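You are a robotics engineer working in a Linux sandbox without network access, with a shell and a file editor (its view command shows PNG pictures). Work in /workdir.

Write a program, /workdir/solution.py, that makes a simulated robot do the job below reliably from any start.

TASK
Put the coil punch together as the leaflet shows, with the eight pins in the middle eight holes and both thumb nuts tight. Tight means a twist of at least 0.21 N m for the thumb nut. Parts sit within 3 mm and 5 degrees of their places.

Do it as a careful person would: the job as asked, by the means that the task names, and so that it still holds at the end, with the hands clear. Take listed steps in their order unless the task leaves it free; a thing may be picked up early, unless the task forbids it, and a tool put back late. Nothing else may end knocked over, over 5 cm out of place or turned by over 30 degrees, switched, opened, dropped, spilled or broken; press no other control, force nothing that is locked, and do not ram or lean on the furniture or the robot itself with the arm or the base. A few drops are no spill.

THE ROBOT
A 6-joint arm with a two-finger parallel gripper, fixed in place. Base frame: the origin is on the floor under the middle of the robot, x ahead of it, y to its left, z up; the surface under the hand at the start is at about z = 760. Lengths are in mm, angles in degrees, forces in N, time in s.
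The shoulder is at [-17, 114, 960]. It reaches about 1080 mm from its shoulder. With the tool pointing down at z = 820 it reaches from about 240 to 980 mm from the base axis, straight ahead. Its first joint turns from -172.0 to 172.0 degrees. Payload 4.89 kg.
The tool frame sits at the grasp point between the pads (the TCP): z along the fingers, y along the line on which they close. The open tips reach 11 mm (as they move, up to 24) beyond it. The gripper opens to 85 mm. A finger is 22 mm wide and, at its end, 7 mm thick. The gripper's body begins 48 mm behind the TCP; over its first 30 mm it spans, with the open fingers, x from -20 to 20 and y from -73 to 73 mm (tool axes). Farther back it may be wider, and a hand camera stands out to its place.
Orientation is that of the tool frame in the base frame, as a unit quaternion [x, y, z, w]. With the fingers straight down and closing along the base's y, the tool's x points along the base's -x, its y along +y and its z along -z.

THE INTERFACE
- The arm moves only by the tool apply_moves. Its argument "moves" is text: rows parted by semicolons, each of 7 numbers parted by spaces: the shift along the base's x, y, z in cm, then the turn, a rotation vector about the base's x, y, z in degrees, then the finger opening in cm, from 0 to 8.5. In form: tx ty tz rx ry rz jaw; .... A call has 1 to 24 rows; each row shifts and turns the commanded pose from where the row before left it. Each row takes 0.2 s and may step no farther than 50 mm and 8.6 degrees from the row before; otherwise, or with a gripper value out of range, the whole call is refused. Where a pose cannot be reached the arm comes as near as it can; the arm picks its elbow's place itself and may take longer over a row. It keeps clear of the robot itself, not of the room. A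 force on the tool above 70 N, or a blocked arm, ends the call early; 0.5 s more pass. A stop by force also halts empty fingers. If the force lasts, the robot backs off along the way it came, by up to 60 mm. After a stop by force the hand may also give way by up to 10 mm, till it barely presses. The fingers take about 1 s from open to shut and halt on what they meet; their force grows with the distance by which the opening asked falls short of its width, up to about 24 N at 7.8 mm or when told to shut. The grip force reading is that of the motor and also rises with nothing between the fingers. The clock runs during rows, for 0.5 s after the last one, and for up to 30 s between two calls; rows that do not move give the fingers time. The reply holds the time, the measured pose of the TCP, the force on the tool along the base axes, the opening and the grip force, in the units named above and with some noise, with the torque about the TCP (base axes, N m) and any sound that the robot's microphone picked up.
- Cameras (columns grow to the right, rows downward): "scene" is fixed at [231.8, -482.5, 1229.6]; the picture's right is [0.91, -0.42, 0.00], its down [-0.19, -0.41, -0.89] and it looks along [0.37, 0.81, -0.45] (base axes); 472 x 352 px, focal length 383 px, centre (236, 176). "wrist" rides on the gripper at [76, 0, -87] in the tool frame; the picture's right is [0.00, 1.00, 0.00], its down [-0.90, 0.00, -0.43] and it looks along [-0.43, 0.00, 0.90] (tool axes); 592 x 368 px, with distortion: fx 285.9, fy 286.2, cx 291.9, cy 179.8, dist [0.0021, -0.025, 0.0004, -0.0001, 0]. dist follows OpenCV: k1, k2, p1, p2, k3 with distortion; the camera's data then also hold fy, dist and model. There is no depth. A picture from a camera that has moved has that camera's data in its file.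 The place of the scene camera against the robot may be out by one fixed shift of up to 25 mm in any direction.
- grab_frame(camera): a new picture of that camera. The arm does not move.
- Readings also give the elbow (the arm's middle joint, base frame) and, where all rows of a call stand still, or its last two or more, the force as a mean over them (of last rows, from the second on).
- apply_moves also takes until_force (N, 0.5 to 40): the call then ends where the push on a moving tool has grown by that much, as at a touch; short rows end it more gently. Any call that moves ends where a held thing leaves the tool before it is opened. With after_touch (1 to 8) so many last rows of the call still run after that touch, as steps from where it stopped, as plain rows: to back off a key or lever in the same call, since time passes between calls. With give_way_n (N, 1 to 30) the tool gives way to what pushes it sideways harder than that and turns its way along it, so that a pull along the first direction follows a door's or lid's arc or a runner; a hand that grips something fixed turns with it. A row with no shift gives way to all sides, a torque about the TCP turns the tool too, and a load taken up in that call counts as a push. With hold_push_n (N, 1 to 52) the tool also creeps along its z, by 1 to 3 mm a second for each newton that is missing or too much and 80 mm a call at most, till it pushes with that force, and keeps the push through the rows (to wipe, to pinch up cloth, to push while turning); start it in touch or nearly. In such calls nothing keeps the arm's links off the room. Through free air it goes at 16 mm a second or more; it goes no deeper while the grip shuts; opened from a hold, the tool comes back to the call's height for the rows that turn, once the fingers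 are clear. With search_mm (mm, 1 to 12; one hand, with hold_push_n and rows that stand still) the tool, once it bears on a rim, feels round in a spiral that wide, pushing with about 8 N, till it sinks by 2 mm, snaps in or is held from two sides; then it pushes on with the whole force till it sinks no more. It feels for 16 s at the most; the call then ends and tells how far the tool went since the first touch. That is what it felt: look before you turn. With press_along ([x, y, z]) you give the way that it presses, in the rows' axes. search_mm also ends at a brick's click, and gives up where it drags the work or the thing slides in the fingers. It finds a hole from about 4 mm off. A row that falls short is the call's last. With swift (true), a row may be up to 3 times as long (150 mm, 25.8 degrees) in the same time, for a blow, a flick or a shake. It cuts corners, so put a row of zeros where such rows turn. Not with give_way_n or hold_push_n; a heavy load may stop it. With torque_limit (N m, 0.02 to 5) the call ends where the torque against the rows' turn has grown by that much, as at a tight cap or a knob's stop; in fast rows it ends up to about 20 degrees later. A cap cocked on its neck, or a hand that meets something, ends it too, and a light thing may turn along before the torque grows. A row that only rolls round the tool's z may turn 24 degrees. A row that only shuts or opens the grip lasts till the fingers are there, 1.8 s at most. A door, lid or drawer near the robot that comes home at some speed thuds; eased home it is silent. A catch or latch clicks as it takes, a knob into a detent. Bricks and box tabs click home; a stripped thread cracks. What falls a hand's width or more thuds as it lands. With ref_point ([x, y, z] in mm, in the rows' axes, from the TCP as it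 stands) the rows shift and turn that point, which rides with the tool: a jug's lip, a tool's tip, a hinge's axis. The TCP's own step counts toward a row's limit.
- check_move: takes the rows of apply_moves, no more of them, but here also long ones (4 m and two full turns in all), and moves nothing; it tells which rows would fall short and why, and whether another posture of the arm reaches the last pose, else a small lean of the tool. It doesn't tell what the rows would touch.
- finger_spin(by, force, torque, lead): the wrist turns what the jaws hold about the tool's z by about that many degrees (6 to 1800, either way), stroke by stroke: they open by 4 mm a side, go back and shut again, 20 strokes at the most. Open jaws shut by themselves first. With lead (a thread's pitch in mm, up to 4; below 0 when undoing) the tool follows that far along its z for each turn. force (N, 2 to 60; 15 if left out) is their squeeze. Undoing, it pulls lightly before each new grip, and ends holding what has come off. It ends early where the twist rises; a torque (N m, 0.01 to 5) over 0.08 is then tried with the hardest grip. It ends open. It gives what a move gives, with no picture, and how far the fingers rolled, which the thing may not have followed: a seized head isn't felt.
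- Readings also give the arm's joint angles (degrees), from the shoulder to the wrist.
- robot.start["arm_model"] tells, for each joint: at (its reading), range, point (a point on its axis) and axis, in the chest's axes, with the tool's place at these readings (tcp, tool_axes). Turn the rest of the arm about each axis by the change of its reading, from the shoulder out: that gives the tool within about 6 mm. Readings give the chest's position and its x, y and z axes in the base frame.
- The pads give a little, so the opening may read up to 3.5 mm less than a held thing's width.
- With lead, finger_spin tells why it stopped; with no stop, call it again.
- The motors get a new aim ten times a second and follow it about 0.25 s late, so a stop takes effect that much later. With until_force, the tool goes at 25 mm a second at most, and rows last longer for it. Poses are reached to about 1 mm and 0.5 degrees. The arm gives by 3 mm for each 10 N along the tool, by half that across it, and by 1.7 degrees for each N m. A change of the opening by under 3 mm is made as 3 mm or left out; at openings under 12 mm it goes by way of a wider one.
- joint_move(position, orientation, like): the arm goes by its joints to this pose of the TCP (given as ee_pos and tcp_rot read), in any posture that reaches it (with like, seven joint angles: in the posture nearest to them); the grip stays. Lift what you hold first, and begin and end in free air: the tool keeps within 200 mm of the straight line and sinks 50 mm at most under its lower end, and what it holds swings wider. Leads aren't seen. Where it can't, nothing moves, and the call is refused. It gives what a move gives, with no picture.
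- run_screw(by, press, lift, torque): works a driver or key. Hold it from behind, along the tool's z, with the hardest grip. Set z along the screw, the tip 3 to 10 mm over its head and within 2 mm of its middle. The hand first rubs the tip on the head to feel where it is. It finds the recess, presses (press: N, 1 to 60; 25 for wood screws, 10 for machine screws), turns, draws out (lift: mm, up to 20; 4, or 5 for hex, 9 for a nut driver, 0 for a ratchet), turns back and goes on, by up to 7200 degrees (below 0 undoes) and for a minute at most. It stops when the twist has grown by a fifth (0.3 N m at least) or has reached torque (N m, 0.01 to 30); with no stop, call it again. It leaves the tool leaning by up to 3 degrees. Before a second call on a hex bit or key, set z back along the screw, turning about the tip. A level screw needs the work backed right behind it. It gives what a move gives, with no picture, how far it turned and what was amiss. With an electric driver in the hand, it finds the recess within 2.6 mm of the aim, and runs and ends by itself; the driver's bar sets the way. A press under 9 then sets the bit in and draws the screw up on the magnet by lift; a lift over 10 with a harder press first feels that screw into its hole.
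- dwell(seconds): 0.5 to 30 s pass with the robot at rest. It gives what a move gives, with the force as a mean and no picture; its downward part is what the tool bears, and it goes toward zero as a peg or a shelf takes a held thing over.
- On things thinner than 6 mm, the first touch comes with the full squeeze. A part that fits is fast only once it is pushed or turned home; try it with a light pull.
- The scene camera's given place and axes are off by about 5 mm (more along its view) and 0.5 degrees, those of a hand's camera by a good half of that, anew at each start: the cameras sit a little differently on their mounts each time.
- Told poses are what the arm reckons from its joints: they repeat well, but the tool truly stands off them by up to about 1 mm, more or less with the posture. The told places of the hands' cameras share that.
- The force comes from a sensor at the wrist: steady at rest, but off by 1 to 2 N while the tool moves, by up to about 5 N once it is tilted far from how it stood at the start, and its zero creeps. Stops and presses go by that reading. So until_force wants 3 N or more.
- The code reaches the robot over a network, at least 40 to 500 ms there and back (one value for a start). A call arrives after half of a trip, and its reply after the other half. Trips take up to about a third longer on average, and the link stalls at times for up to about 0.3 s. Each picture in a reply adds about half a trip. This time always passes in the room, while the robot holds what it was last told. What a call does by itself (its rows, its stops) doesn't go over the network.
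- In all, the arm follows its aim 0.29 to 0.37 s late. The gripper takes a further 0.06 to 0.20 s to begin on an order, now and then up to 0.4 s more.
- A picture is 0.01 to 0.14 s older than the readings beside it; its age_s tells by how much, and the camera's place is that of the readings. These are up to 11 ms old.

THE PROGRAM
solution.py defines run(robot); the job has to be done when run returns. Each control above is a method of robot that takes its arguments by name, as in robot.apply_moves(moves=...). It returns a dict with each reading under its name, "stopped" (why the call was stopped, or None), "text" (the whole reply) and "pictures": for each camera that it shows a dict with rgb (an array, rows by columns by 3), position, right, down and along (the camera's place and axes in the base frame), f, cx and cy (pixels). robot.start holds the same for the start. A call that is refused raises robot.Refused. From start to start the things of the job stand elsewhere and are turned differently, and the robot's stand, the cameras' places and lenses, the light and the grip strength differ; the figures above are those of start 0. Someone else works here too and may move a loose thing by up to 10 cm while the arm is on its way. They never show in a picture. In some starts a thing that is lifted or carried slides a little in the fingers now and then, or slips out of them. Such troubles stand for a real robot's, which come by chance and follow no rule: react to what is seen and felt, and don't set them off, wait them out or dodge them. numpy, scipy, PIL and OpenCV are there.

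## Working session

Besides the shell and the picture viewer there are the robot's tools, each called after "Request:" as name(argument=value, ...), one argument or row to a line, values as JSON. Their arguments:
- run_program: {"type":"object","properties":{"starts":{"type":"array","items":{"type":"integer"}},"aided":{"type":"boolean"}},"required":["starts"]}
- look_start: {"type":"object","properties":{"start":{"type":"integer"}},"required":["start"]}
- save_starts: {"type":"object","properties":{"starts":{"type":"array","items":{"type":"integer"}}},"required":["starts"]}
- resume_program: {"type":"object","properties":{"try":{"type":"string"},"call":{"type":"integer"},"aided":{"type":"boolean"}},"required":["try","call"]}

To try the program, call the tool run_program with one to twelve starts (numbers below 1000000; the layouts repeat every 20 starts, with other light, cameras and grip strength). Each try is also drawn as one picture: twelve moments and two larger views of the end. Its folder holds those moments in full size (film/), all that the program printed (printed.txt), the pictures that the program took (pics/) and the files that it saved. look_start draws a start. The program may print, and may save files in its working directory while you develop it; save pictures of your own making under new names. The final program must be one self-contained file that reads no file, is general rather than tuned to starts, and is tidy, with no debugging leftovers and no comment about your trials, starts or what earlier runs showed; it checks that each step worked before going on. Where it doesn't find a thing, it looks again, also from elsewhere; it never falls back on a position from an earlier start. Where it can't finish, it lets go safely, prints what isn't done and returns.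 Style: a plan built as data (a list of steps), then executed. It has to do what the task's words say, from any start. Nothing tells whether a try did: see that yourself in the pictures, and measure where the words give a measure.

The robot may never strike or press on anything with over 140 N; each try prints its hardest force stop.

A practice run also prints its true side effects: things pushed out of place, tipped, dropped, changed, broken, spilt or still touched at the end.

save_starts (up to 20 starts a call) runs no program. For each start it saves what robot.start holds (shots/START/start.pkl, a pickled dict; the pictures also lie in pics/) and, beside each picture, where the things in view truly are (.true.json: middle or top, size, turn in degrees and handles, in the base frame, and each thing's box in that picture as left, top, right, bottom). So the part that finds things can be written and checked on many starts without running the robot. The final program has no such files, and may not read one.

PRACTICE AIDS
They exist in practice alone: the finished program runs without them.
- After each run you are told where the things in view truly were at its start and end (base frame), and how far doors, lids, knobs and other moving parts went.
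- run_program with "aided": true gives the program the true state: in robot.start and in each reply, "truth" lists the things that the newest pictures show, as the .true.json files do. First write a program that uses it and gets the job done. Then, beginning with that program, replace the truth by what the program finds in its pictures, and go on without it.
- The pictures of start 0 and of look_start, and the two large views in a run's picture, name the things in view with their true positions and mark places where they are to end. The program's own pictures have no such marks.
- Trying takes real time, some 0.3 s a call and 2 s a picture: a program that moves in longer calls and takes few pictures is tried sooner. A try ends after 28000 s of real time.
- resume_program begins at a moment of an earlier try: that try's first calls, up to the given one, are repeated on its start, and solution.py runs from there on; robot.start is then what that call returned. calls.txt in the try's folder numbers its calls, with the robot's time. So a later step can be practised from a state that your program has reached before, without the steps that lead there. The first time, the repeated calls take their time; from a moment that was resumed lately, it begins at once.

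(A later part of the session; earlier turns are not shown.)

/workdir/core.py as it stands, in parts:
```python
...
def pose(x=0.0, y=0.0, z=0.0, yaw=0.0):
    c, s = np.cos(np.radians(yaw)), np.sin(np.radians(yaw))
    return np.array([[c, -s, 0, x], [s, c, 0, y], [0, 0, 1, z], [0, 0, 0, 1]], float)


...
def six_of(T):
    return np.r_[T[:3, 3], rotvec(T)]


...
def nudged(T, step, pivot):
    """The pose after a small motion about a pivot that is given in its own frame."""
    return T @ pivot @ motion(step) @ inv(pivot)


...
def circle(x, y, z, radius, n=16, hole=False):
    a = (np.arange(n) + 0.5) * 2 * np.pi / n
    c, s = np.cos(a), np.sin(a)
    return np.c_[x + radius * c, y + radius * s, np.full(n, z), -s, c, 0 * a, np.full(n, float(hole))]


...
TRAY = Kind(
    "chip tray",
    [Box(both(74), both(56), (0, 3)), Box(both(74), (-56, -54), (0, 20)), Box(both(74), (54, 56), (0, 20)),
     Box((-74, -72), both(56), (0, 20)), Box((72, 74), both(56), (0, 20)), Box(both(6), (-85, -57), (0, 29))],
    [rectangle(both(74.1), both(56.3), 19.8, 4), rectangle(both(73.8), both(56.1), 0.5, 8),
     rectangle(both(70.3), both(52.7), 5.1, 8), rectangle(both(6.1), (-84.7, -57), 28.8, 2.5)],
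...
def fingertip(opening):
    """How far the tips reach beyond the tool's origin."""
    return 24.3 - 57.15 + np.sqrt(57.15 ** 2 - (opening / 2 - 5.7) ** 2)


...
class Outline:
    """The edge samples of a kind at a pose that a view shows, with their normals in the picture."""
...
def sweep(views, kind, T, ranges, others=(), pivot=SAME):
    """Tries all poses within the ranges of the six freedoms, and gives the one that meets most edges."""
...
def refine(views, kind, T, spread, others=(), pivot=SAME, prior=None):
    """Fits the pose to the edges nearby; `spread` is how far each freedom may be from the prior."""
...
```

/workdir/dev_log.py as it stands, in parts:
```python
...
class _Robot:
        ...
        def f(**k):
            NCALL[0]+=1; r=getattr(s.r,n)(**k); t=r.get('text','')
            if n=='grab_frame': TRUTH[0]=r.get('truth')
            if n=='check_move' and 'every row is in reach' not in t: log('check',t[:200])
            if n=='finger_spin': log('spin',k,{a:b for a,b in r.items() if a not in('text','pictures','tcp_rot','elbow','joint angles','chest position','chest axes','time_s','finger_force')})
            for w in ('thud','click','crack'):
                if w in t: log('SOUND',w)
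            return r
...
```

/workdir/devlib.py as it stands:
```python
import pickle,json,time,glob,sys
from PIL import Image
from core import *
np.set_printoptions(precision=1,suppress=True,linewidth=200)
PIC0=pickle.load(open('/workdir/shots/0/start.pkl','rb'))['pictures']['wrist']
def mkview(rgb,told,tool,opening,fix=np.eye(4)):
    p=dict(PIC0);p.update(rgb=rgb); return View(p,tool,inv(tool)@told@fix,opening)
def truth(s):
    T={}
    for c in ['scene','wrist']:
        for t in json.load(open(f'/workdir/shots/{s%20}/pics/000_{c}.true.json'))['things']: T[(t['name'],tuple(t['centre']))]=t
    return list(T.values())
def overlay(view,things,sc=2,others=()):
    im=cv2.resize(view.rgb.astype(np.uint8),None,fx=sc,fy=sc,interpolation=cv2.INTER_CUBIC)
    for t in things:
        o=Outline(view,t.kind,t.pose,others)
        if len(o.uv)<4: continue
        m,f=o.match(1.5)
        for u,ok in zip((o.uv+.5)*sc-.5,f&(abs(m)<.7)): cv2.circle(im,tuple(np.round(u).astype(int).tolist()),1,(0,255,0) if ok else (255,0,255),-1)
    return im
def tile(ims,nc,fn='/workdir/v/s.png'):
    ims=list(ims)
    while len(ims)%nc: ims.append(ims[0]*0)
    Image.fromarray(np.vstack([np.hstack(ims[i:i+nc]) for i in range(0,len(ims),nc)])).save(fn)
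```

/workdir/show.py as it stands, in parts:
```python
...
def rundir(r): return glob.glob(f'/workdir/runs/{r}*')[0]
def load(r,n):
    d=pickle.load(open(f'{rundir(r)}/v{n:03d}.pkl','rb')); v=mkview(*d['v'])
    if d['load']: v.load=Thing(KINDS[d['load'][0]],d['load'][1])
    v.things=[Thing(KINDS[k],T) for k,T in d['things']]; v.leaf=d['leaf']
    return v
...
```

Request:
run_program(
  starts=[114,115,116,117,118,119,120,121,122,123],
)

```text
start 114: the program ran to its end; ended at 1672 s after 718 calls; force stops 0; side effects: none; picture: runs/057_start114/film.png
truly, at the start (base frame, mm): punch base middle [833.0, 137.0, 823.0], turned -78.0 degrees; chip tray middle [917.0, -126.0, 775.0], turned -100.0 degrees; paper stop middle [672.0, 57.0, 770.0], turned -113.0 degrees; stripper plate middle [716.0, 445.0, 777.0], turned -92.0 degrees; pin carrier middle [781.0, 443.0, 780.0], turned -92.0 degrees; pressure bar middle [846.0, 440.0, 784.0], turned -92.0 degrees; punch pin middle [757.0, -78.0, 790.0], turned -91.0 degrees; punch pin middle [756.0, -108.0, 790.0], turned -91.0 degrees; punch pin middle [756.0, -138.0, 790.0], turned -91.0 degrees; punch pin middle [755.0, -168.0, 790.0], turned -91.0 degrees; punch pin middle [793.0, -78.0, 790.0], turned -91.0 degrees; punch pin middle [792.0, -108.0, 790.0], turned -91.0 degrees; punch pin middle [792.0, -138.0, 790.0], turned -91.0 degrees; punch pin middle [791.0, -168.0, 790.0], turned -91.0 degrees; die spring middle [669.0, 194.0, 772.0], turned -58.0 degrees; die spring middle [1055.0, -63.0, 772.0], turned 11.0 degrees
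truly, at the end (base frame, mm): punch base middle [833.0, 137.0, 823.0], turned -78.0 degrees; chip tray middle [808.0, 132.0, 783.0], turned -78.0 degrees; paper stop middle [788.0, 192.0, 810.0], turned -78.0 degrees; stripper plate middle [858.0, 143.0, 806.0], turned -78.0 degrees; pin carrier middle [858.0, 143.0, 840.0], turned -78.0 degrees; pressure bar middle [858.0, 142.0, 856.0], turned 102.0 degrees; punch pin middle [857.0, 149.0, 830.0], turned 102.0 degrees; punch pin middle [861.0, 124.0, 830.0], turned 102.0 degrees; punch pin middle [867.0, 99.0, 830.0], turned 43.0 degrees; punch pin middle [865.0, 112.0, 830.0], turned 22.0 degrees; die spring middle [836.0, 238.0, 821.0], turned -64.0 degrees; die spring middle [879.0, 46.0, 821.0], turned 92.0 degrees; thumb nut middle [837.0, 238.0, 874.0], turned -84.0 degrees; thumb nut middle [879.0, 47.0, 874.0], turned -100.0 degrees; pin block middle [774.0, -123.0, 774.0], turned -91.0 degrees; leaflet middle [1069.0, 216.0, 893.0], turned -98.0 degrees
paper stop on the dowels: the fingers did not get hold of the paper stop
The coil punch is put together.

start 115: the program ran to its end; ended at 1759 s after 802 calls; force stops 0; side effects: none; picture: runs/057_start115/film.png
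truly, at the start (base frame, mm): punch base middle [738.0, 215.0, 823.0], turned -91.0 degrees; chip tray middle [905.0, 34.0, 775.0], turned -177.0 degrees; paper stop middle [612.0, -22.0, 770.0], turned -5.0 degrees; stripper plate middle [663.0, 511.0, 777.0], turned -90.0 degrees; pin carrier middle [728.0, 511.0, 780.0], turned -90.0 degrees; pressure bar middle [510.0, 529.0, 770.0], turned 108.0 degrees; punch pin middle [687.0, 10.0, 790.0], turned -78.0 degrees; punch pin middle [693.0, -19.0, 790.0], turned -78.0 degrees; punch pin middle [699.0, -49.0, 790.0], turned -78.0 degrees; punch pin middle [705.0, -78.0, 790.0], turned -78.0 degrees; punch pin middle [722.0, 17.0, 790.0], turned -78.0 degrees; punch pin middle [728.0, -12.0, 790.0], turned -78.0 degrees; punch pin middle [734.0, -41.0, 790.0], turned -78.0 degrees; punch pin middle [741.0, -71.0, 790.0], turned -78.0 degrees; die spring middle [467.0, -25.0, 772.0], turned -23.0 degrees; die spring middle [613.0, 333.0, 772.0], turned 9.0 degrees
truly, at the end (base frame, mm): punch base middle [738.0, 215.0, 823.0], turned -91.0 degrees; chip tray middle [712.0, 215.0, 783.0], turned -91.0 degrees; paper stop middle [707.0, 278.0, 810.0], turned 89.0 degrees; stripper plate middle [763.0, 214.0, 806.0], turned -91.0 degrees; pin carrier middle [763.0, 215.0, 840.0], turned -91.0 degrees; pressure bar middle [763.0, 215.0, 856.0], turned 89.0 degrees; punch pin middle [764.0, 247.0, 830.0], turned 106.0 degrees; punch pin middle [763.0, 222.0, 830.0], turned 89.0 degrees; punch pin middle [763.0, 171.0, 830.0], turned 29.0 degrees; punch pin middle [763.0, 209.0, 830.0], turned 130.0 degrees; die spring middle [762.0, 117.0, 821.0], turned -23.0 degrees; die spring middle [764.0, 311.0, 821.0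], turned 6.0 degrees; thumb nut middle [765.0, 312.0, 874.0], turned -96.0 degrees; thumb nut middle [762.0, 116.0, 874.0], turned 128.0 degrees; pin block middle [714.0, -30.0, 774.0], turned -78.0 degrees; leaflet middle [980.0, 355.0, 893.0], turned -96.0 degrees
chip tray into the slot: the tray does not enter the slot
pin carrier on the springs: the pin carrier sticks on its way down
The coil punch is put together.

start 116: the program ran to its end; ended at 1490 s after 631 calls; force stops 0; side effects: none; picture: runs/057_start116/film.png
truly, at the start (base frame, mm): punch base middle [621.0, 204.0, 823.0], turned 6.0 degrees; chip tray middle [944.0, -73.0, 775.0], turned 31.0 degrees; paper stop middle [591.0, -190.0, 770.0], turned 44.0 degrees; stripper plate middle [626.0, 420.0, 777.0], turned -90.0 degrees; pin carrier middle [691.0, 420.0, 780.0], turned -90.0 degrees; pressure bar middle [756.0, 420.0, 784.0], turned -90.0 degrees; punch pin middle [717.0, -68.0, 790.0], turned -116.0 degrees; punch pin middle [704.0, -95.0, 790.0], turned -116.0 degrees; punch pin middle [691.0, -122.0, 790.0], turned -116.0 degrees; punch pin middle [678.0, -150.0, 790.0], turned -116.0 degrees; punch pin middle [749.0, -84.0, 790.0], turned -116.0 degrees; punch pin middle [736.0, -111.0, 790.0], turned -116.0 degrees; punch pin middle [723.0, -138.0, 790.0], turned -116.0 degrees; punch pin middle [710.0, -165.0, 790.0], turned -116.0 degrees; die spring middle [617.0, -45.0, 772.0], turned 41.0 degrees; die spring middle [399.0, -84.0, 772.0], turned -156.0 degrees
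truly, at the end (base frame, mm): punch base middle [621.0, 204.0, 823.0], turned 6.0 degrees; chip tray middle [624.0, 178.0, 783.0], turned 6.0 degrees; paper stop middle [562.0, 165.0, 810.0], turned 6.0 degrees; stripper plate middle [617.0, 228.0, 806.0], turned 6.0 degrees; pin carrier middle [618.0, 228.0, 840.0], turned 6.0 degrees; pressure bar middle [618.0, 228.0, 856.0], turned -174.0 degrees; die spring middle [521.0, 217.0, 821.0], turned 75.0 degrees; thumb nut middle [520.0, 217.0, 874.0], turned -59.0 degrees; thumb nut middle [715.0, 239.0, 874.0], turned 166.0 degrees; leaflet middle [926.0, 312.0, 893.0], turned -93.0 degrees; bar rest middle [691.0, 420.0, 767.0], turned -90.0 degrees; pin block middle [714.0, -117.0, 774.0], turned -116.0 degrees
chip tray into the slot: the fingers did not get hold of the chip tray
The coil punch is put together.

start 117: the program ran to its end; ended at 1485 s after 586 calls; force stops 0; side effects: none; picture: runs/057_start117/film.png
truly, at the start (base frame, mm): punch base middle [628.0, 295.0, 823.0], turned 124.0 degrees; chip tray middle [976.0, 52.0, 775.0], turned -88.0 degrees; paper stop middle [602.0, -90.0, 770.0], turned 78.0 degrees; stripper plate middle [583.0, 583.0, 777.0], turned -79.0 degrees; pin carrier middle [647.0, 595.0, 780.0], turned -79.0 degrees; pressure bar middle [711.0, 607.0, 784.0], turned -79.0 degrees; punch pin middle [676.0, 120.0, 790.0], turned -101.0 degrees; punch pin middle [671.0, 91.0, 790.0], turned -101.0 degrees; punch pin middle [665.0, 61.0, 790.0], turned -101.0 degrees; punch pin middle [660.0, 32.0, 790.0], turned -101.0 degrees; punch pin middle [712.0, 114.0, 790.0], turned -101.0 degrees; punch pin middle [706.0, 84.0, 790.0], turned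 -101.0 degrees; punch pin middle [701.0, 55.0, 790.0], turned -101.0 degrees; punch pin middle [695.0, 25.0, 790.0], turned -101.0 degrees; die spring middle [504.0, 92.0, 772.0], turned 78.0 degrees; die spring middle [485.0, -29.0, 772.0], turned 124.0 degrees
truly, at the end (base frame, mm): punch base middle [628.0, 295.0, 823.0], turned 124.0 degrees; chip tray middle [650.0, 309.0, 783.0], turned 124.0 degrees; paper stop middle [690.0, 262.0, 810.0], turned 124.0 degrees; stripper plate middle [608.0, 281.0, 806.0], turned 124.0 degrees; pin carrier middle [608.0, 282.0, 840.0], turned 124.0 degrees; pressure bar middle [607.0, 282.0, 856.0], turned 124.0 degrees; punch pin middle [633.0, 245.0, 830.0], turned -97.0 degrees; punch pin middle [618.0, 266.0, 830.0], turned -96.0 degrees; punch pin middle [604.0, 287.0, 830.0], turned -97.0 degrees; punch pin middle [590.0, 308.0, 830.0], turned -157.0 degrees; punch pin middle [626.0, 256.0, 830.0], turned -57.0 degrees; punch pin middle [597.0, 298.0, 830.0], turned -56.0 degrees; punch pin middle [583.0, 319.0, 830.0], turned -156.0 degrees; die spring middle [663.0, 200.0, 821.0], turned 81.0 degrees; die spring middle [553.0, 364.0, 821.0], turned 148.0 degrees; thumb nut middle [553.0, 363.0, 874.0], turned -142.0 degrees
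The coil punch is put together.

start 118: the program ran to its end; ended at 1361 s after 640 calls; force stops 0; side effects: none; picture: runs/057_start118/film.png
truly, at the start (base frame, mm): punch base middle [550.0, 101.0, 823.0], turned -20.0 degrees; chip tray middle [910.0, -126.0, 775.0], turned 148.0 degrees; paper stop middle [757.0, -123.0, 770.0], turned -124.0 degrees; stripper plate middle [564.0, 449.0, 777.0], turned -108.0 degrees; pin carrier middle [626.0, 429.0, 780.0], turned -108.0 degrees; pressure bar middle [688.0, 409.0, 784.0], turned -108.0 degrees; punch pin middle [648.0, -47.0, 790.0], turned -113.0 degrees; punch pin middle [637.0, -75.0, 790.0], turned -113.0 degrees; punch pin middle [625.0, -102.0, 790.0], turned -113.0 degrees; punch pin middle [614.0, -130.0, 790.0], turned -113.0 degrees; punch pin middle [682.0, -61.0, 790.0], turned -113.0 degrees; punch pin middle [670.0, -89.0, 790.0], turned -113.0 degrees; punch pin middle [658.0, -116.0, 790.0], turned -113.0 degrees; punch pin middle [647.0, -144.0, 790.0], turned -113.0 degrees; die spring middle [563.0, -61.0, 772.0], turned -124.0 degrees; die spring middle [440.0, -154.0, 772.0], turned 151.0 degrees
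truly, at the end (base frame, mm): punch base middle [550.0, 101.0, 823.0], turned -20.0 degrees; chip tray middle [541.0, 76.0, 783.0], turned -20.0 degrees; paper stop middle [480.0, 93.0, 810.0], turned -20.0 degrees; stripper plate middle [558.0, 125.0, 806.0], turned -20.0 degrees; pin carrier middle [559.0, 125.0, 840.0], turned -20.0 degrees; pressure bar middle [559.0, 125.0, 856.0], turned 160.0 degrees; punch pin middle [517.0, 140.0, 830.0], turned 119.0 degrees; punch pin middle [529.0, 136.0, 830.0], turned 118.0 degrees; punch pin middle [553.0, 127.0, 830.0], turned 118.0 degrees; punch pin middle [589.0, 114.0, 830.0], turned -101.0 degrees; punch pin middle [541.0, 131.0, 830.0], turned 158.0 degrees; punch pin middle [565.0, 123.0, 830.0], turned 159.0 degrees; punch pin middle [577.0, 118.0, 830.0], turned 159.0 degrees; punch pin middle [601.0, 110.0, 830.0], turned -102.0 degrees; die spring middle [651.0, 91.0, 821.0], turned -135.0 degrees; die spring middle [466.0, 159.0, 821.0], turned -148.0 degrees
The coil punch is put together.

start 119: the program ran to its end; ended at 1562 s after 726 calls; force stops 0; side effects: none; picture: runs/057_start119/film.png
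truly, at the start (base frame, mm): punch base middle [580.0, 357.0, 823.0], turned 177.0 degrees; chip tray middle [865.0, 62.0, 775.0], turned -110.0 degrees; paper stop middle [480.0, 224.0, 770.0], turned -7.0 degrees; stripper plate middle [590.0, 595.0, 777.0], turned -96.0 degrees; pin carrier middle [654.0, 588.0, 780.0], turned -96.0 degrees; pressure bar middle [719.0, 582.0, 784.0], turned -96.0 degrees; punch pin middle [683.0, 192.0, 790.0], turned -90.0 degrees; punch pin middle [683.0, 162.0, 790.0], turned -90.0 degrees; punch pin middle [683.0, 132.0, 790.0], turned -90.0 degrees; punch pin middle [683.0, 102.0, 790.0], turned -90.0 degrees; punch pin middle [719.0, 192.0, 790.0], turned -90.0 degrees; punch pin middle [719.0, 162.0, 790.0], turned -90.0 degrees; punch pin middle [719.0, 132.0, 790.0], turned -90.0 degrees; punch pin middle [719.0, 102.0, 790.0], turned -90.0 degrees; die spring middle [772.0, 264.0, 772.0], turned 55.0 degrees; die spring middle [623.0, 222.0, 772.0], turned 39.0 degrees
truly, at the end (base frame, mm): punch base middle [489.0, 279.0, 823.0], turned -148.0 degrees; chip tray middle [476.0, 301.0, 783.0], turned -148.0 degrees; paper stop middle [525.0, 339.0, 810.0], turned -148.0 degrees; stripper plate middle [503.0, 257.0, 806.0], turned -148.0 degrees; pin carrier middle [503.0, 258.0, 840.0], turned -149.0 degrees; pressure bar middle [502.0, 258.0, 856.0], turned -148.0 degrees; die spring middle [419.0, 207.0, 821.0], turned 48.0 degrees; thumb nut middle [586.0, 309.0, 874.0], turned -56.0 degrees; thumb nut middle [419.0, 207.0, 874.0], turned -110.0 degrees; pin block middle [701.0, 147.0, 774.0], turned -90.0 degrees
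pressure bar on the posts: the pressure bar has slipped out of the fingers
The coil punch is put together.

start 120: the program ran to its end; ended at 1422 s after 656 calls; force stops 0; side effects: none; picture: runs/057_start120/film.png
truly, at the start (base frame, mm): punch base middle [603.0, 352.0, 823.0], turned 41.0 degrees; chip tray middle [783.0, 71.0, 775.0], turned -87.0 degrees; paper stop middle [465.0, 135.0, 770.0], turned -8.0 degrees; stripper plate middle [566.0, 625.0, 777.0], turned -58.0 degrees; pin carrier middle [622.0, 659.0, 780.0], turned -58.0 degrees; pressure bar middle [677.0, 693.0, 784.0], turned -58.0 degrees; punch pin middle [620.0, 133.0, 790.0], turned -93.0 degrees; punch pin middle [619.0, 103.0, 790.0], turned -93.0 degrees; punch pin middle [617.0, 73.0, 790.0], turned -93.0 degrees; punch pin middle [615.0, 43.0, 790.0], turned -93.0 degrees; punch pin middle [656.0, 131.0, 790.0], turned -93.0 degrees; punch pin middle [655.0, 101.0, 790.0], turned -93.0 degrees; punch pin middle [653.0, 71.0, 790.0], turned -93.0 degrees; punch pin middle [651.0, 41.0, 790.0], turned -93.0 degrees; die spring middle [551.0, 112.0, 772.0], turned 6.0 degrees; die spring middle [439.0, 15.0, 772.0], turned -79.0 degrees
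truly, at the end (base frame, mm): punch base middle [603.0, 352.0, 823.0], turned 41.0 degrees; chip tray middle [619.0, 332.0, 783.0], turned 41.0 degrees; paper stop middle [576.0, 287.0, 810.0], turned -139.0 degrees; stripper plate middle [586.0, 371.0, 806.0], turned 41.0 degrees; pin carrier middle [586.0, 372.0, 840.0], turned 41.0 degrees; pressure bar middle [586.0, 371.0, 856.0], turned 41.0 degrees; die spring middle [513.0, 307.0, 821.0], turned -32.0 degrees; thumb nut middle [512.0, 307.0, 874.0], turned -98.0 degrees; thumb nut middle [660.0, 435.0, 874.0], turned 32.0 degrees; leaflet middle [923.0, 404.0, 893.0], turned -93.0 degrees; bar rest middle [622.0, 659.0, 767.0], turned -58.0 degrees; pin block middle [636.0, 87.0, 774.0], turned -93.0 degrees
thumb nut 1 tight: the base is not where it was
The coil punch is put together.

start 121: the program ran to its end; ended at 1609 s after 741 calls; force stops 0; side effects: none; picture: runs/057_start121/film.png
truly, at the start (base frame, mm): punch base middle [700.0, 161.0, 823.0], turned -90.0 degrees; chip tray middle [1010.0, -80.0, 775.0], turned 37.0 degrees; paper stop middle [484.0, -203.0, 770.0], turned -69.0 degrees; stripper plate middle [598.0, 491.0, 777.0], turned -80.0 degrees; pin carrier middle [662.0, 503.0, 780.0], turned -80.0 degrees; pressure bar middle [814.0, 421.0, 770.0], turned 85.0 degrees; punch pin middle [715.0, -25.0, 790.0], turned -85.0 degrees; punch pin middle [718.0, -55.0, 790.0], turned -85.0 degrees; punch pin middle [721.0, -85.0, 790.0], turned -85.0 degrees; punch pin middle [724.0, -115.0, 790.0], turned -85.0 degrees; punch pin middle [751.0, -22.0, 790.0], turned -85.0 degrees; punch pin middle [754.0, -52.0, 790.0], turned -85.0 degrees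; punch pin middle [757.0, -82.0, 790.0], turned -85.0 degrees; punch pin middle [759.0, -111.0, 790.0], turned -85.0 degrees; die spring middle [595.0, 200.0, 772.0], turned -130.0 degrees; die spring middle [538.0, 204.0, 772.0], turned -106.0 degrees
truly, at the end (base frame, mm): punch base middle [700.0, 161.0, 823.0], turned -90.0 degrees; chip tray middle [673.0, 162.0, 783.0], turned -91.0 degrees; paper stop middle [668.0, 224.0, 810.0], turned -90.0 degrees; stripper plate middle [725.0, 161.0, 806.0], turned -91.0 degrees; pin carrier middle [725.0, 161.0, 840.0], turned -90.0 degrees; pressure bar middle [725.0, 160.0, 856.0], turned 89.0 degrees; die spring middle [723.0, 63.0, 821.0], turned -168.0 degrees; thumb nut middle [725.0, 259.0, 874.0], turned -45.0 degrees; thumb nut middle [724.0, 63.0, 874.0], turned -114.0 degrees; pin block middle [737.0, -68.0, 774.0], turned -85.0 degrees; leaflet middle [956.0, 337.0, 893.0], turned -88.0 degrees; purple notebook middle [781.0, -264.0, 771.0], turned -100.0 degrees; purple notebook middle [779.0, -276.0, 778.0], turned 80.0 degrees; purple notebook middle [779.0, -276.0, 764.0], turned 80.0 degrees
chip tray into the slot: the fingers did not get hold of the die spring
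chip tray into the slot: the chip tray has slipped out of the fingers
The coil punch is put together.

start 122: the program ran to its end; ended at 1529 s after 689 calls; force stops 0; side effects: none; picture: runs/057_start122/film.png
truly, at the start (base frame, mm): punch base middle [728.0, 342.0, 823.0], turned -94.0 degrees; chip tray middle [846.0, 74.0, 775.0], turned -166.0 degrees; paper stop middle [493.0, -7.0, 770.0], turned -27.0 degrees; stripper plate middle [603.0, 684.0, 777.0], turned -122.0 degrees; pin carrier middle [658.0, 650.0, 780.0], turned -122.0 degrees; pressure bar middle [713.0, 616.0, 784.0], turned -122.0 degrees; punch pin middle [655.0, 146.0, 790.0], turned -89.0 degrees; punch pin middle [656.0, 116.0, 790.0], turned -89.0 degrees; punch pin middle [656.0, 86.0, 790.0], turned -89.0 degrees; punch pin middle [656.0, 56.0, 790.0], turned -89.0 degrees; punch pin middle [691.0, 146.0, 790.0], turned -89.0 degrees; punch pin middle [692.0, 116.0, 790.0], turned -89.0 degrees; punch pin middle [692.0, 86.0, 790.0], turned -89.0 degrees; punch pin middle [692.0, 56.0, 790.0], turned -89.0 degrees; die spring middle [568.0, 464.0, 772.0], turned 25.0 degrees; die spring middle [598.0, 379.0, 772.0], turned 83.0 degrees
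truly, at the end (base frame, mm): punch base middle [727.0, 342.0, 823.0], turned -94.0 degrees; chip tray middle [701.0, 343.0, 783.0], turned -94.0 degrees; paper stop middle [699.0, 407.0, 810.0], turned -94.0 degrees; stripper plate middle [752.0, 341.0, 806.0], turned -94.0 degrees; pin carrier middle [752.0, 341.0, 840.0], turned -94.0 degrees; pressure bar middle [752.0, 341.0, 856.0], turned -94.0 degrees; punch pin middle [755.0, 373.0, 830.0], turned 73.0 degrees; punch pin middle [753.0, 348.0, 830.0], turned 85.0 degrees; punch pin middle [751.0, 323.0, 830.0], turned 86.0 degrees; punch pin middle [750.0, 297.0, 830.0], turned 6.0 degrees; punch pin middle [754.0, 361.0, 830.0], turned 126.0 degrees; punch pin middle [752.0, 335.0, 830.0], turned 126.0 degrees; die spring middle [760.0, 438.0, 821.0], turned -9.0 degrees; die spring middle [745.0, 243.0, 821.0], turned -121.0 degrees; thumb nut middle [759.0, 438.0, 874.0], turned -75.0 degrees; thumb nut middle [746.0, 243.0, 874.0], turned -75.0 degrees
chip tray into the slot: the die spring has slipped out of the fingers
paper stop on the dowels: the fingers did not get hold of the paper stop
The coil punch is put together.

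start 123: the program ran to its end; ended at 315 s after 157 calls; force stops 0; side effects: none; picture: runs/057_start123/film.png
truly, at the start (base frame, mm): punch base middle [583.0, 167.0, 823.0], turned 166.0 degrees; chip tray middle [868.0, -67.0, 775.0], turned -102.0 degrees; paper stop middle [372.0, 74.0, 770.0], turned 176.0 degrees; stripper plate middle [537.0, 463.0, 777.0], turned -124.0 degrees; pin carrier middle [591.0, 426.0, 780.0], turned -124.0 degrees; pressure bar middle [775.0, 328.0, 770.0], turned -91.0 degrees; punch pin middle [632.0, -44.0, 790.0], turned -95.0 degrees; punch pin middle [630.0, -74.0, 790.0], turned -95.0 degrees; punch pin middle [627.0, -104.0, 790.0], turned -95.0 degrees; punch pin middle [625.0, -134.0, 790.0], turned -95.0 degrees; punch pin middle [668.0, -47.0, 790.0], turned -95.0 degrees; punch pin middle [665.0, -77.0, 790.0], turned -95.0 degrees; punch pin middle [663.0, -107.0, 790.0], turned -95.0 degrees; punch pin middle [661.0, -137.0, 790.0], turned -95.0 degrees; die spring middle [670.0, 12.0, 772.0], turned -37.0 degrees; die spring middle [758.0, 164.0, 772.0], turned 26.0 degrees
truly, at the end (base frame, mm): punch base middle [508.0, 132.0, 823.0], turned 127.0 degrees; chip tray middle [410.0, 573.0, 775.0], turned 50.0 degrees; paper stop middle [372.0, 74.0, 770.0], turned 176.0 degrees; stripper plate middle [537.0, 463.0, 777.0], turned -124.0 degrees; pin carrier middle [591.0, 426.0, 780.0], turned -124.0 degrees; pressure bar middle [775.0, 328.0, 770.0], turned -91.0 degrees; punch pin middle [632.0, -44.0, 790.0], turned -95.0 degrees; punch pin middle [630.0, -74.0, 790.0], turned -95.0 degrees; punch pin middle [627.0, -104.0, 790.0], turned -95.0 degrees; punch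 pin middle [625.0, -134.0, 790.0], turned -95.0 degrees; punch pin middle [668.0, -47.0, 790.0], turned -95.0 degrees; punch pin middle [665.0, -77.0, 790.0], turned -95.0 degrees; punch pin middle [663.0, -107.0, 790.0], turned -95.0 degrees; punch pin middle [661.0, -137.0, 790.0], turned -95.0 degrees; die spring middle [758.0, 164.0, 772.0], turned 26.0 degrees; thumb nut middle [545.0, -109.0, 767.0], turned -29.0 degrees
chip tray into the slot: something is in the way where the chip tray was to be put down
chip tray into the slot: something is in the way where the chip tray was to be put down
chip tray into the slot: something is in the way where the chip tray was to be put down
chip tray into the slot: something is in the way where the chip tray was to be put down
chip tray into the slot: something is in the way where the chip tray was to be put down
chip tray into the slot: something is in the way where the chip tray was to be put down
chip tray into the slot: something is in the way where the chip tray was to be put down
chip tray into the slot: something is in the way where the chip tray was to be put down
chip tray into the slot: something is in the way where the chip tray was to be put down
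Not done: chip tray into the slot; paper stop on the dowels; stripper plate on the posts; spring 1 on its post; spring 2 on its post; pin carrier on the springs; pin 1 in its hole; pin 2 in its hole; pin 3 in its hole; pin 4 in its hole; pin 5 in its hole; pin 6 in its hole; pin 7 in its hole; pin 8 in its hole; pressure bar on the posts; thumb nut 1 tight; thumb nut 2 tight
```

```bash
cd /workdir; ./lg 057_start123 | awk '/== +1 /{p=1} p' | cut -c1-170 | head -70
```

```text
[35] == 1 chip tray into the slot t=56 cpu=34
[39] fit measure punch base [15] d [-0.26 -0.21 -1.06 0. -0. -0.02] at [583.1 167. 758.9] 165.83 sup 0.94/218
[41] settle [-0.22 -0.05 -0.09] [-0.26 0.02 0.]
[43] move 26 {6} OK z 85.2 F [0.4 -0.6 -0.2] M [0.1 0.04 0.02] w 32.5
[44] move 4 {4} OK z 80.7 F [0. -0.4 0.1] M [0.06 0. 0.02] w 32.5
[46] move 5 {25} OK z 80.7 F [1.2 -0.8 -14.3] M [0.06 0.01 0.02] w 8.0
[48] move 38 {25} OK z 84.0 F [5. 0.6 -10.5] M [0.17 0.04 -0.01] w 8.0
[66] fit measure chip tray [19] d [-0.28 0.66 -0.49 -0. -0. 0.59] at [880.9 -69.4 759.5] -102.06 sup 0.69/131
[66] take chip tray w 13 tilt 0 tool tilt 0
[69] settle [-0.15 0. -0.4] [-0.22 0.14 -0.12]
[70] move 11 {6} OK z 36.9 F [0.1 -0.4 -0.4] M [0.05 0.01 0.02] w 28.7
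[71] move 4 {4} OK z 33.6 F [-0.1 -0.4 0.3] M [0.06 0. 0.02] w 28.7
[73] move 6 {25} OK z 63.1 F [0.1 -0.4 -0.5] M [0.06 0.05 0.] w 14.0
[74] set_down [615. 213. 760.] tilt 0 tool tilt 0
[77] fit weigh_up chip tray [20] d [-0.26 0.65 -0.05 0.15 -0.14 -0.07] at [614.8 212.1 830.8] 127.41 sup 0.39/36
[77] fit weigh_up chip tray [20] d [0.51 0.08 0.13 0.19 -1.4 -0.35] at [617.8 214.7 840.1] 127.68 sup 0.41/44
[77] fit weigh_up chip tray [20] d [0.47 -0.28 -0.45 0.18 -0.53 -0.41] at [618.4 215.5 818.5] 127.8 sup 0.59/29
[79] move 13 {6} STOP row 10: F z 53.2 F [0.4 0.4 0.6] M [0.02 0.02 0.02] w 14.0
[80] move 6 {25} OK z 82.9 F [0. -0.1 -0.5] M [0.02 -0.03 -0.01] w 14.0
[81] TROUBLE something is in the way where the chip tray was to be put down
[82] move 7 {30} OK z 178.6 F [-0.2 -0.1 -0.8] M [0.03 -0.04 -0.01] w 14.0
[82] set_down [400. 580. 760.] tilt 0 tool tilt 14
[85] fit weigh_up chip tray [21] d [0.07 0.04 0.01 -0.07 -0.25 -0.06] at [400.2 580.2 829.4] -159.3 sup 0.38/29
[85] fit weigh_up chip tray [21] d [-0.68 -0.1 -0.08 0.01 -0.12 0.22] at [397.4 586.8 816.] -159.44 sup 0.27/44
[85] fit weigh_up chip tray [21] d [0.16 0.19 -0.89 -0.11 -1.02 -0.02] at [401. 578.6 825.8] -159.32 sup 0.39/33
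[87] move 13 {6} STOP row 10: F z 53.0 F [-0.7 -0.3 0.6] M [0.09 -0.03 0.04] w 14.0
[88] move 6 {25} OK z 83.2 F [0.2 -0.3 -0.4] M [0.05 0.04 -0.01] w 14.0
[89] TROUBLE something is in the way where the chip tray was to be put down
[90] move 7 {30} OK z 178.7 F [0. -0.3 -0.8] M [0.05 0.02 -0.01] w 14.0
[90] set_down [400. 580. 760.] tilt 0 tool tilt 14
[93] fit weigh_up chip tray [22] d [0.3 0.06 0.05 0.01 -0.2 -0.04] at [400.5 580.1 830.] -124.06 sup 0.38/34
[93] fit weigh_up chip tray [22] d [-0.01 -0.12 -0.09 0.17 0.54 -0.41] at [394.3 584.6 815.8] -123.74 sup 0.30/43
[93] fit weigh_up chip tray [22] d [0.02 -0.17 -0.07 -0. 1.25 -0.32] at [391.3 586.6 820.8] -123.78 sup 0.27/44
[95] move 13 {6} STOP row 10: F z 53.2 F [0. -0.4 0.3] M [0.06 0.09 0.02] w 14.0
[96] move 6 {25} OK z 83.3 F [0. -0.8 -1.1] M [0.09 0.04 0.03] w 14.0
[97] TROUBLE something is in the way where the chip tray was to be put down
[98] move 7 {30} OK z 178.0 F [0. -0.8 -1.2] M [0.09 0.01 0.02] w 14.0
[98] set_down [400. 580. 760.] tilt 0 tool tilt 14
[101] fit weigh_up chip tray [23] d [-0.36 -0.12 -0.32 0.41 0.05 -0.3] at [400.4 580.6 830.7] -88.77 sup 0.37/27
[101] fit weigh_up chip tray [23] d [-0.31 -0.04 -0.07 0.03 0.4 -0.45] at [392.4 581. 816.5] -88.45 sup 0.31/42
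[101] fit weigh_up chip tray [23] d [0.18 0.05 0.01 -0.14 1.55 0.06] at [395.1 580.6 813.2] -88.89 sup 0.27/44
[103] move 13 {6} STOP row 10: F z 52.9 F [-0.9 -0.7 0.6] M [0.07 -0.04 0.03] w 14.0
[104] move 6 {25} OK z 82.7 F [0.1 -0.5 -0.9] M [0.06 0.04 0.03] w 14.0
[105] TROUBLE something is in the way where the chip tray was to be put down
[106] move 7 {30} OK z 177.2 F [-0.1 -0.6 -1.2] M [0.07 0.02 0.03] w 14.0
[106] set_down [400. 580. 760.] tilt 0 tool tilt 14
[109] fit weigh_up chip tray [24] d [-0.33 -0.08 0.15 0.11 0.09 -0.58] at [399.7 580.1 830.] -53.57 sup 0.61/31
[109] fit weigh_up chip tray [24] d [-0.39 -0.08 0.21 0.1 0.1 -0.59] at [399.8 580.1 829.9] -53.56 sup 0.61/31
[109] fit weigh_up chip tray [24] d [0.26 -0.08 -0.52 0.11 0.09 -0.59] at [399.9 580.2 829.8] -53.55 sup 0.61/31
[111] move 13 {6} STOP row 10: F z 52.6 F [-0.2 -1.1 0.3] M [0.1 0.01 0.05] w 14.0
[112] move 6 {25} OK z 82.6 F [0. -0.9 -1.4] M [0.12 0.02 0.04] w 14.0
[113] TROUBLE something is in the way where the chip tray was to be put down
[114] move 7 {30} OK z 177.9 F [-0.3 0. -1.2] M [0. -0.04 0.01] w 14.0
[114] set_down [400. 580. 760.] tilt 0 tool tilt 14
[117] fit weigh_up chip tray [25] d [0.19 0.09 0.04 -0.1 0.39 -0.01] at [399.6 579.2 829.1] -18.99 sup 0.55/29
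[117] fit weigh_up chip tray [25] d [-0.17 0.06 -0.19 -0.09 0.58 -0.11] at [395.6 568.9 810.2] -18.77 sup 0.36/45
[117] fit weigh_up chip tray [25] d [-0.16 0.13 -0.39 -0.1 0.47 -0.01] at [399.7 579.6 828.6] -18.99 sup 0.55/29
[119] move 13 {6} STOP row 10: F z 52.4 F [-0.3 -1. 0.6] M [0.08 -0.02 0.03] w 14.0
[120] move 6 {25} OK z 82.7 F [-0.2 -0.4 -1.3] M [0.07 -0.02 0.01] w 14.0
[121] TROUBLE something is in the way where the chip tray was to be put down
[122] move 7 {30} OK z 177.9 F [0.3 0. -1.3] M [0.01 0.05 0.02] w 14.0
[122] set_down [400. 580. 760.] tilt 0 tool tilt 15
[125] fit weigh_up chip tray [26] d [0.01 0.04 0. -0.16 -0.04 0.08] at [400.2 580.7 830.] 15.98 sup 0.55/29
[125] fit weigh_up chip tray [26] d [-0.12 0.02 -0.04 -0.06 2. -0.14] at [399.8 581.7 832.9] 16.16 sup 0.56/27
[125] fit weigh_up chip tray [26] d [0.27 0.18 -0.19 0.1 1.31 0.09] at [400.9 577.3 802.4] 16.04 sup 0.44/43
[127] move 13 {6} STOP row 10: F z 52.2 F [0.4 -0.5 -0.1] M [0.04 0.05 0.04] w 14.0
[128] move 6 {25} OK z 82.7 F [-0.3 -0.2 -0.7] M [0.02 -0.05 -0.01] w 14.0
[129] TROUBLE something is in the way where the chip tray was to be put down
[130] move 7 {30} OK z 178.6 F [-0.1 -0.4 -1.1] M [0.06 -0.02 0.01] w 14.0
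[130] set_down [400. 580. 760.] tilt 0 tool tilt 15
```

View /workdir/runs/057_start123/film.png

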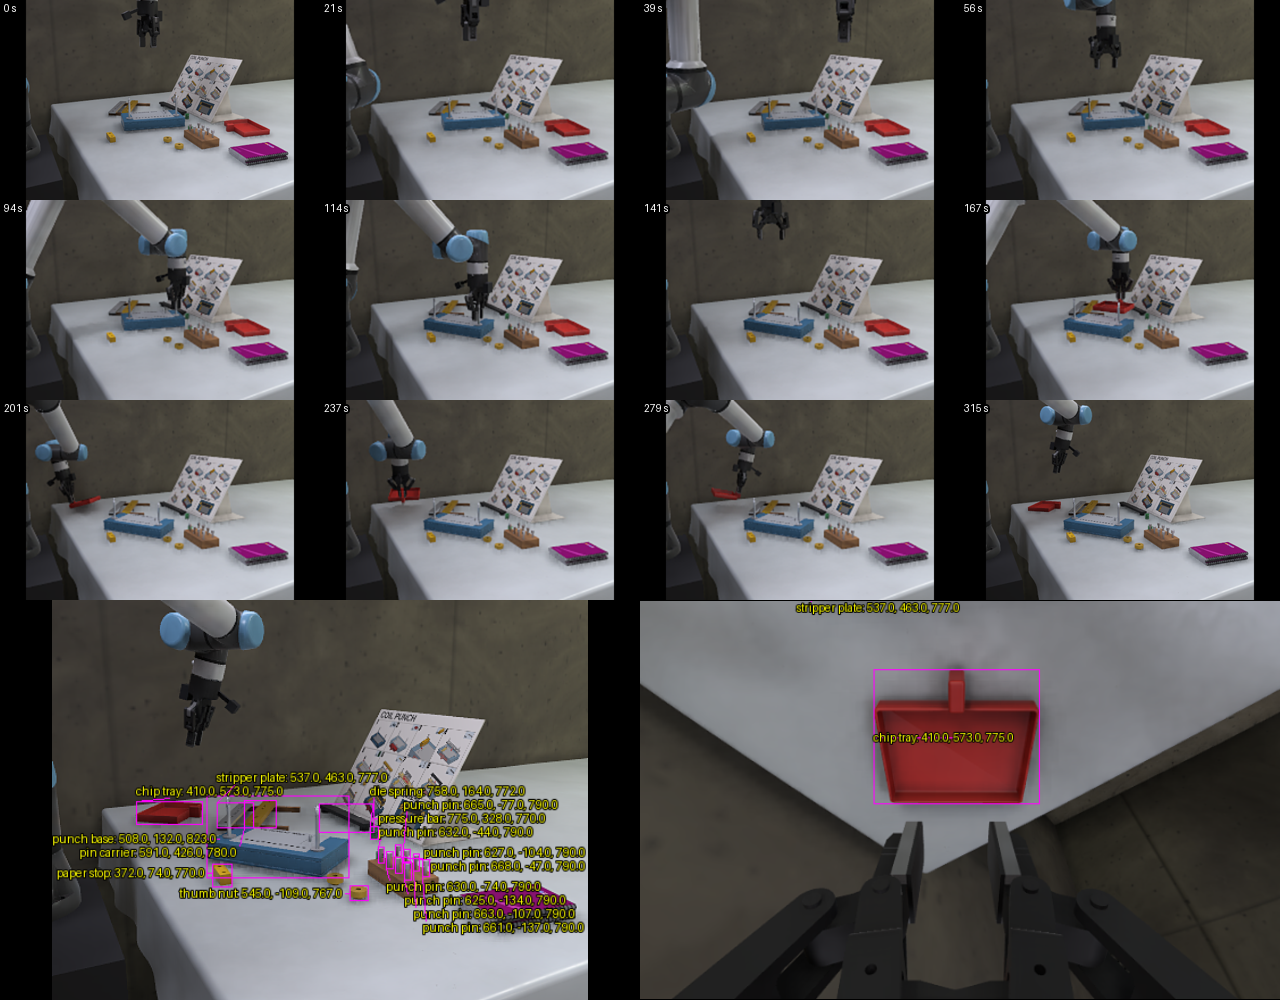

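```bash
cd /workdir && OMP_NUM_THREADS=1 python show.py 057_start123 1.5 2 None 19o 20 20o 21o; grep -h "weigh_up chip tray" runs/05[1257]*/log.txt | awk '{print $NF}' | tr '\n' ' '
```

```text
0.71/34 0.79/90 0.67/42 0.83/35 0.80/35 0.76/83 0.65/130 0.65/130 0.65/130 0.51/81 0.60/78 0.86/81 0.80/133 0.66/132 0.67/130 0.68/130 0.69/35 0.69/35 0.97/29 0.97/75 0.76/79 0.88/129 0.79/34 0.87/82 0.74/35 0.74/34 0.69/26 0.67/21 0.75/20 0.68/126 0.55/121 0.72/116 0.77/79 0.65/78 0.68/74 0.66/74 0.67/33 0.85/33 0.73/41 0.83/77 0.77/130 0.69/117 0.65/110 0.58/110 0.74/127 0.80/35 0.71/82 0.53/125 0.74/127 0.82/80 0.75/126 0.76/127 0.82/34 0.94/72 0.65/77 0.78/78 0.81/134 0.83/30 0.64/124 0.58/125 0.66/123 0.79/114 0.84/31 0.77/73 0.79/129 0.53/118 0.63/118 0.66/118 0.79/136 0.80/25 0.79/34 0.84/74 0.82/33 0.39/36 0.41/44 0.59/29 0.38/29 0.27/44 0.39/33 0.38/34 0.30/43 0.27/44 0.37/27 0.31/42 0.27/44 0.61/31 0.61/31 0.61/31 0.55/29 0.36/45 0.55/29 0.55/29 0.56/27 0.44/43 0.56/34 0.45/29 0.47/45 0.51/35 0.42/43 0.56/34 0.59/29 0.54/26 0.48/33 
```

View /workdir/v/s.png

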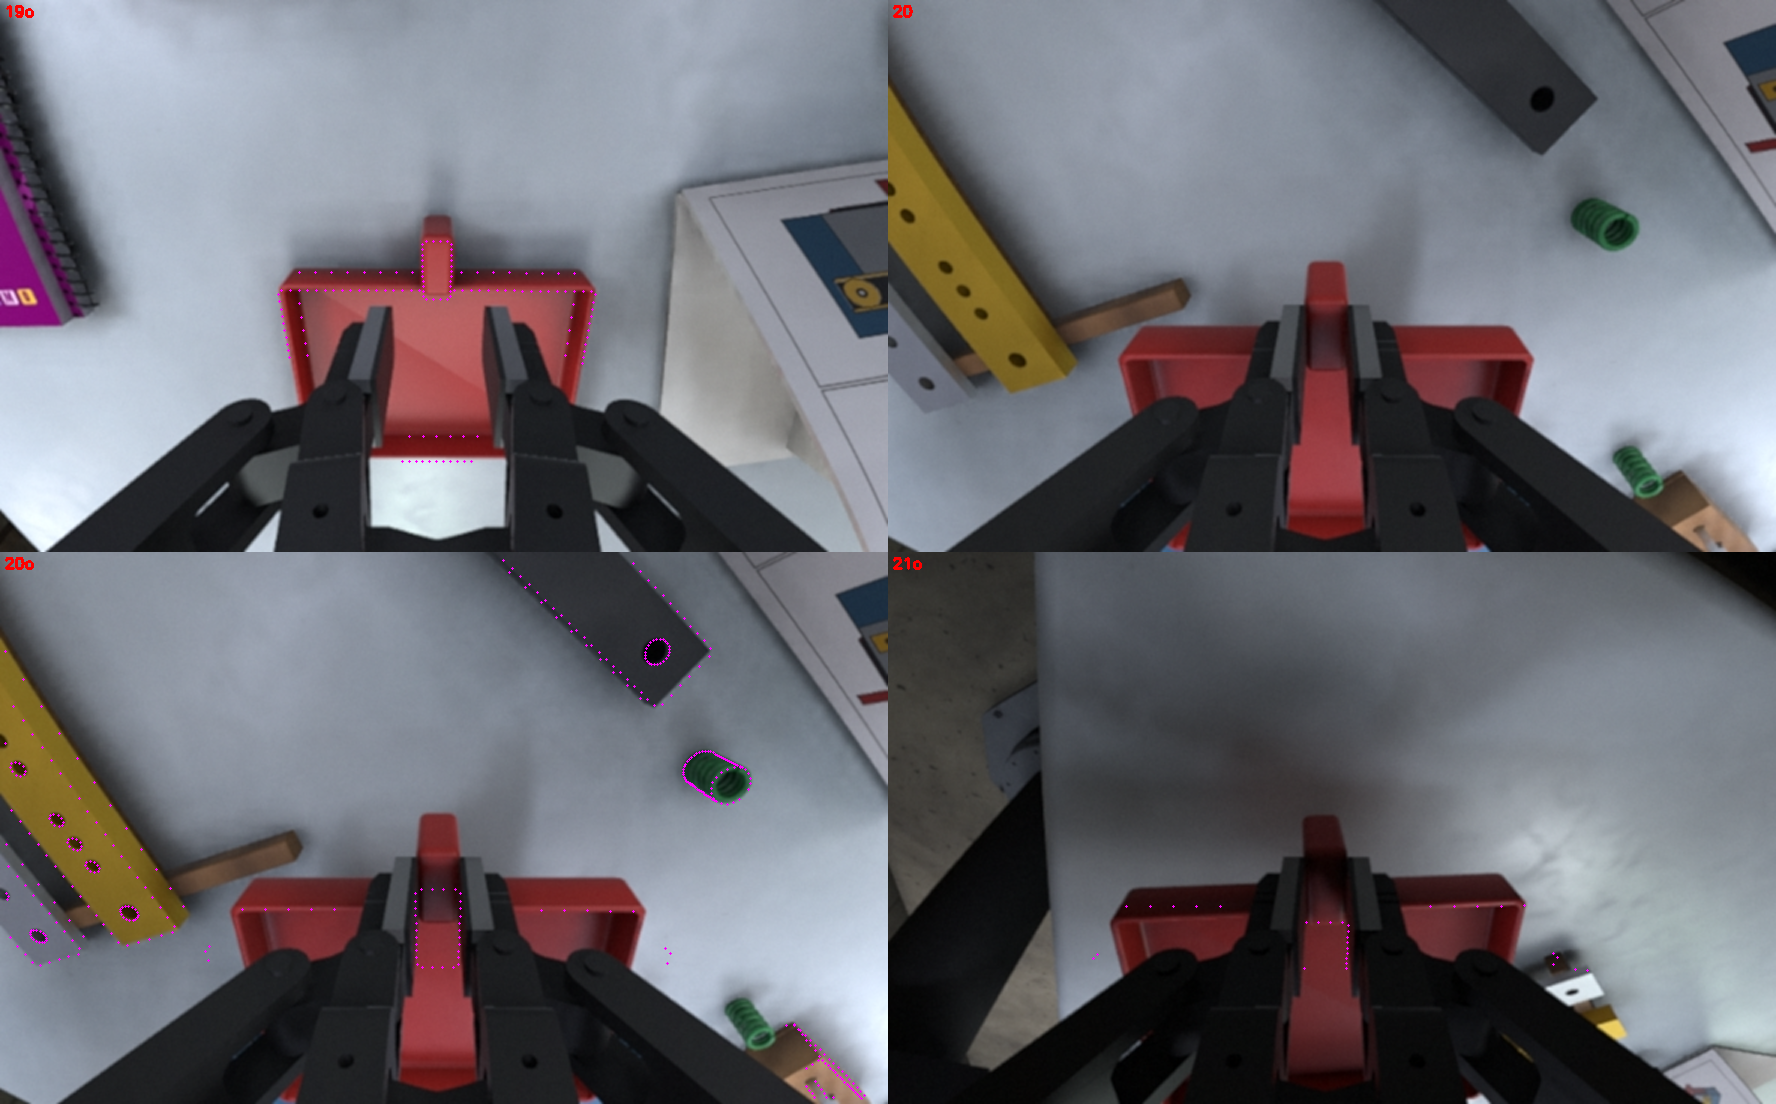

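```bash
cd /workdir && cat > t_sw.py <<'E'
from show import *
v=load('057_start123',20); T=v.load.pose; v.load=None; hold=inv(v.tool)@T; pads=inv(hold)@pose(z=fingertip(13)-6)
res=[]
for p in range(-50,51,10):
  for z in (-10,0,10,20):
    T0=nudged(T,(0,0,z,0,p,0),pads)
    s=sweep([v],TRAY,T0,(10,0,6,0,6,0),pivot=pads); f=refine([v],TRAY,s,(1,.7,1.5,.4,2,.5),pivot=pads)
    res.append((f.support*f.count,f,p,z))
res.sort(key=lambda r:-r[0])
for r in res[:6]: print(r[2:],'%.2f/%d'%(r[1].support,r[1].count),six_of(inv(T@pads)@r[1].pose@pads).round(1))
ims=[]
for r in res[:2]:
    im=overlay(v,[],2); o=Outline(v,TRAY,r[1].pose)
    for u in (o.uv+.5)*2-.5: cv2.circle(im,tuple(np.round(u).astype(int).tolist()),2,(0,255,0),-1)
    ims.append(im[300:,250:950])
w=load('057_start121',[n for n in range(15,40) if (lambda l:l and l[0]=='chip tray')(pickle.load(open(f"{rundir('057_start121')}/v{n:03d}.pkl",'rb'))['load'])][-1]); ims.append(overlay(w,[],2)[300:,250:950])
tile(ims,3)
E
OMP_NUM_THREADS=1 python t_sw.py
```

```text
(50, 20) 0.81/123 [-3.  -1.3 23.9  0.2 56.6 -0.3]
(50, 10) 0.74/120 [ 4.2 -0.4 13.   0.2 56.6 -0.3]
(50, 0) 0.71/115 [-0.9  0.4  1.7  0.2 52.5 -0. ]
(10, 20) 0.70/70 [ 1.2 -0.2 16.7  0.4  3.2 -0. ]
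(0, 10) 0.66/71 [ 4.  -0.  13.3  0.1  1.5 -0.1]
(40, 20) 0.34/134 [-1.5 -0.8 28.9 -0.1 41.7 -0.7]
```

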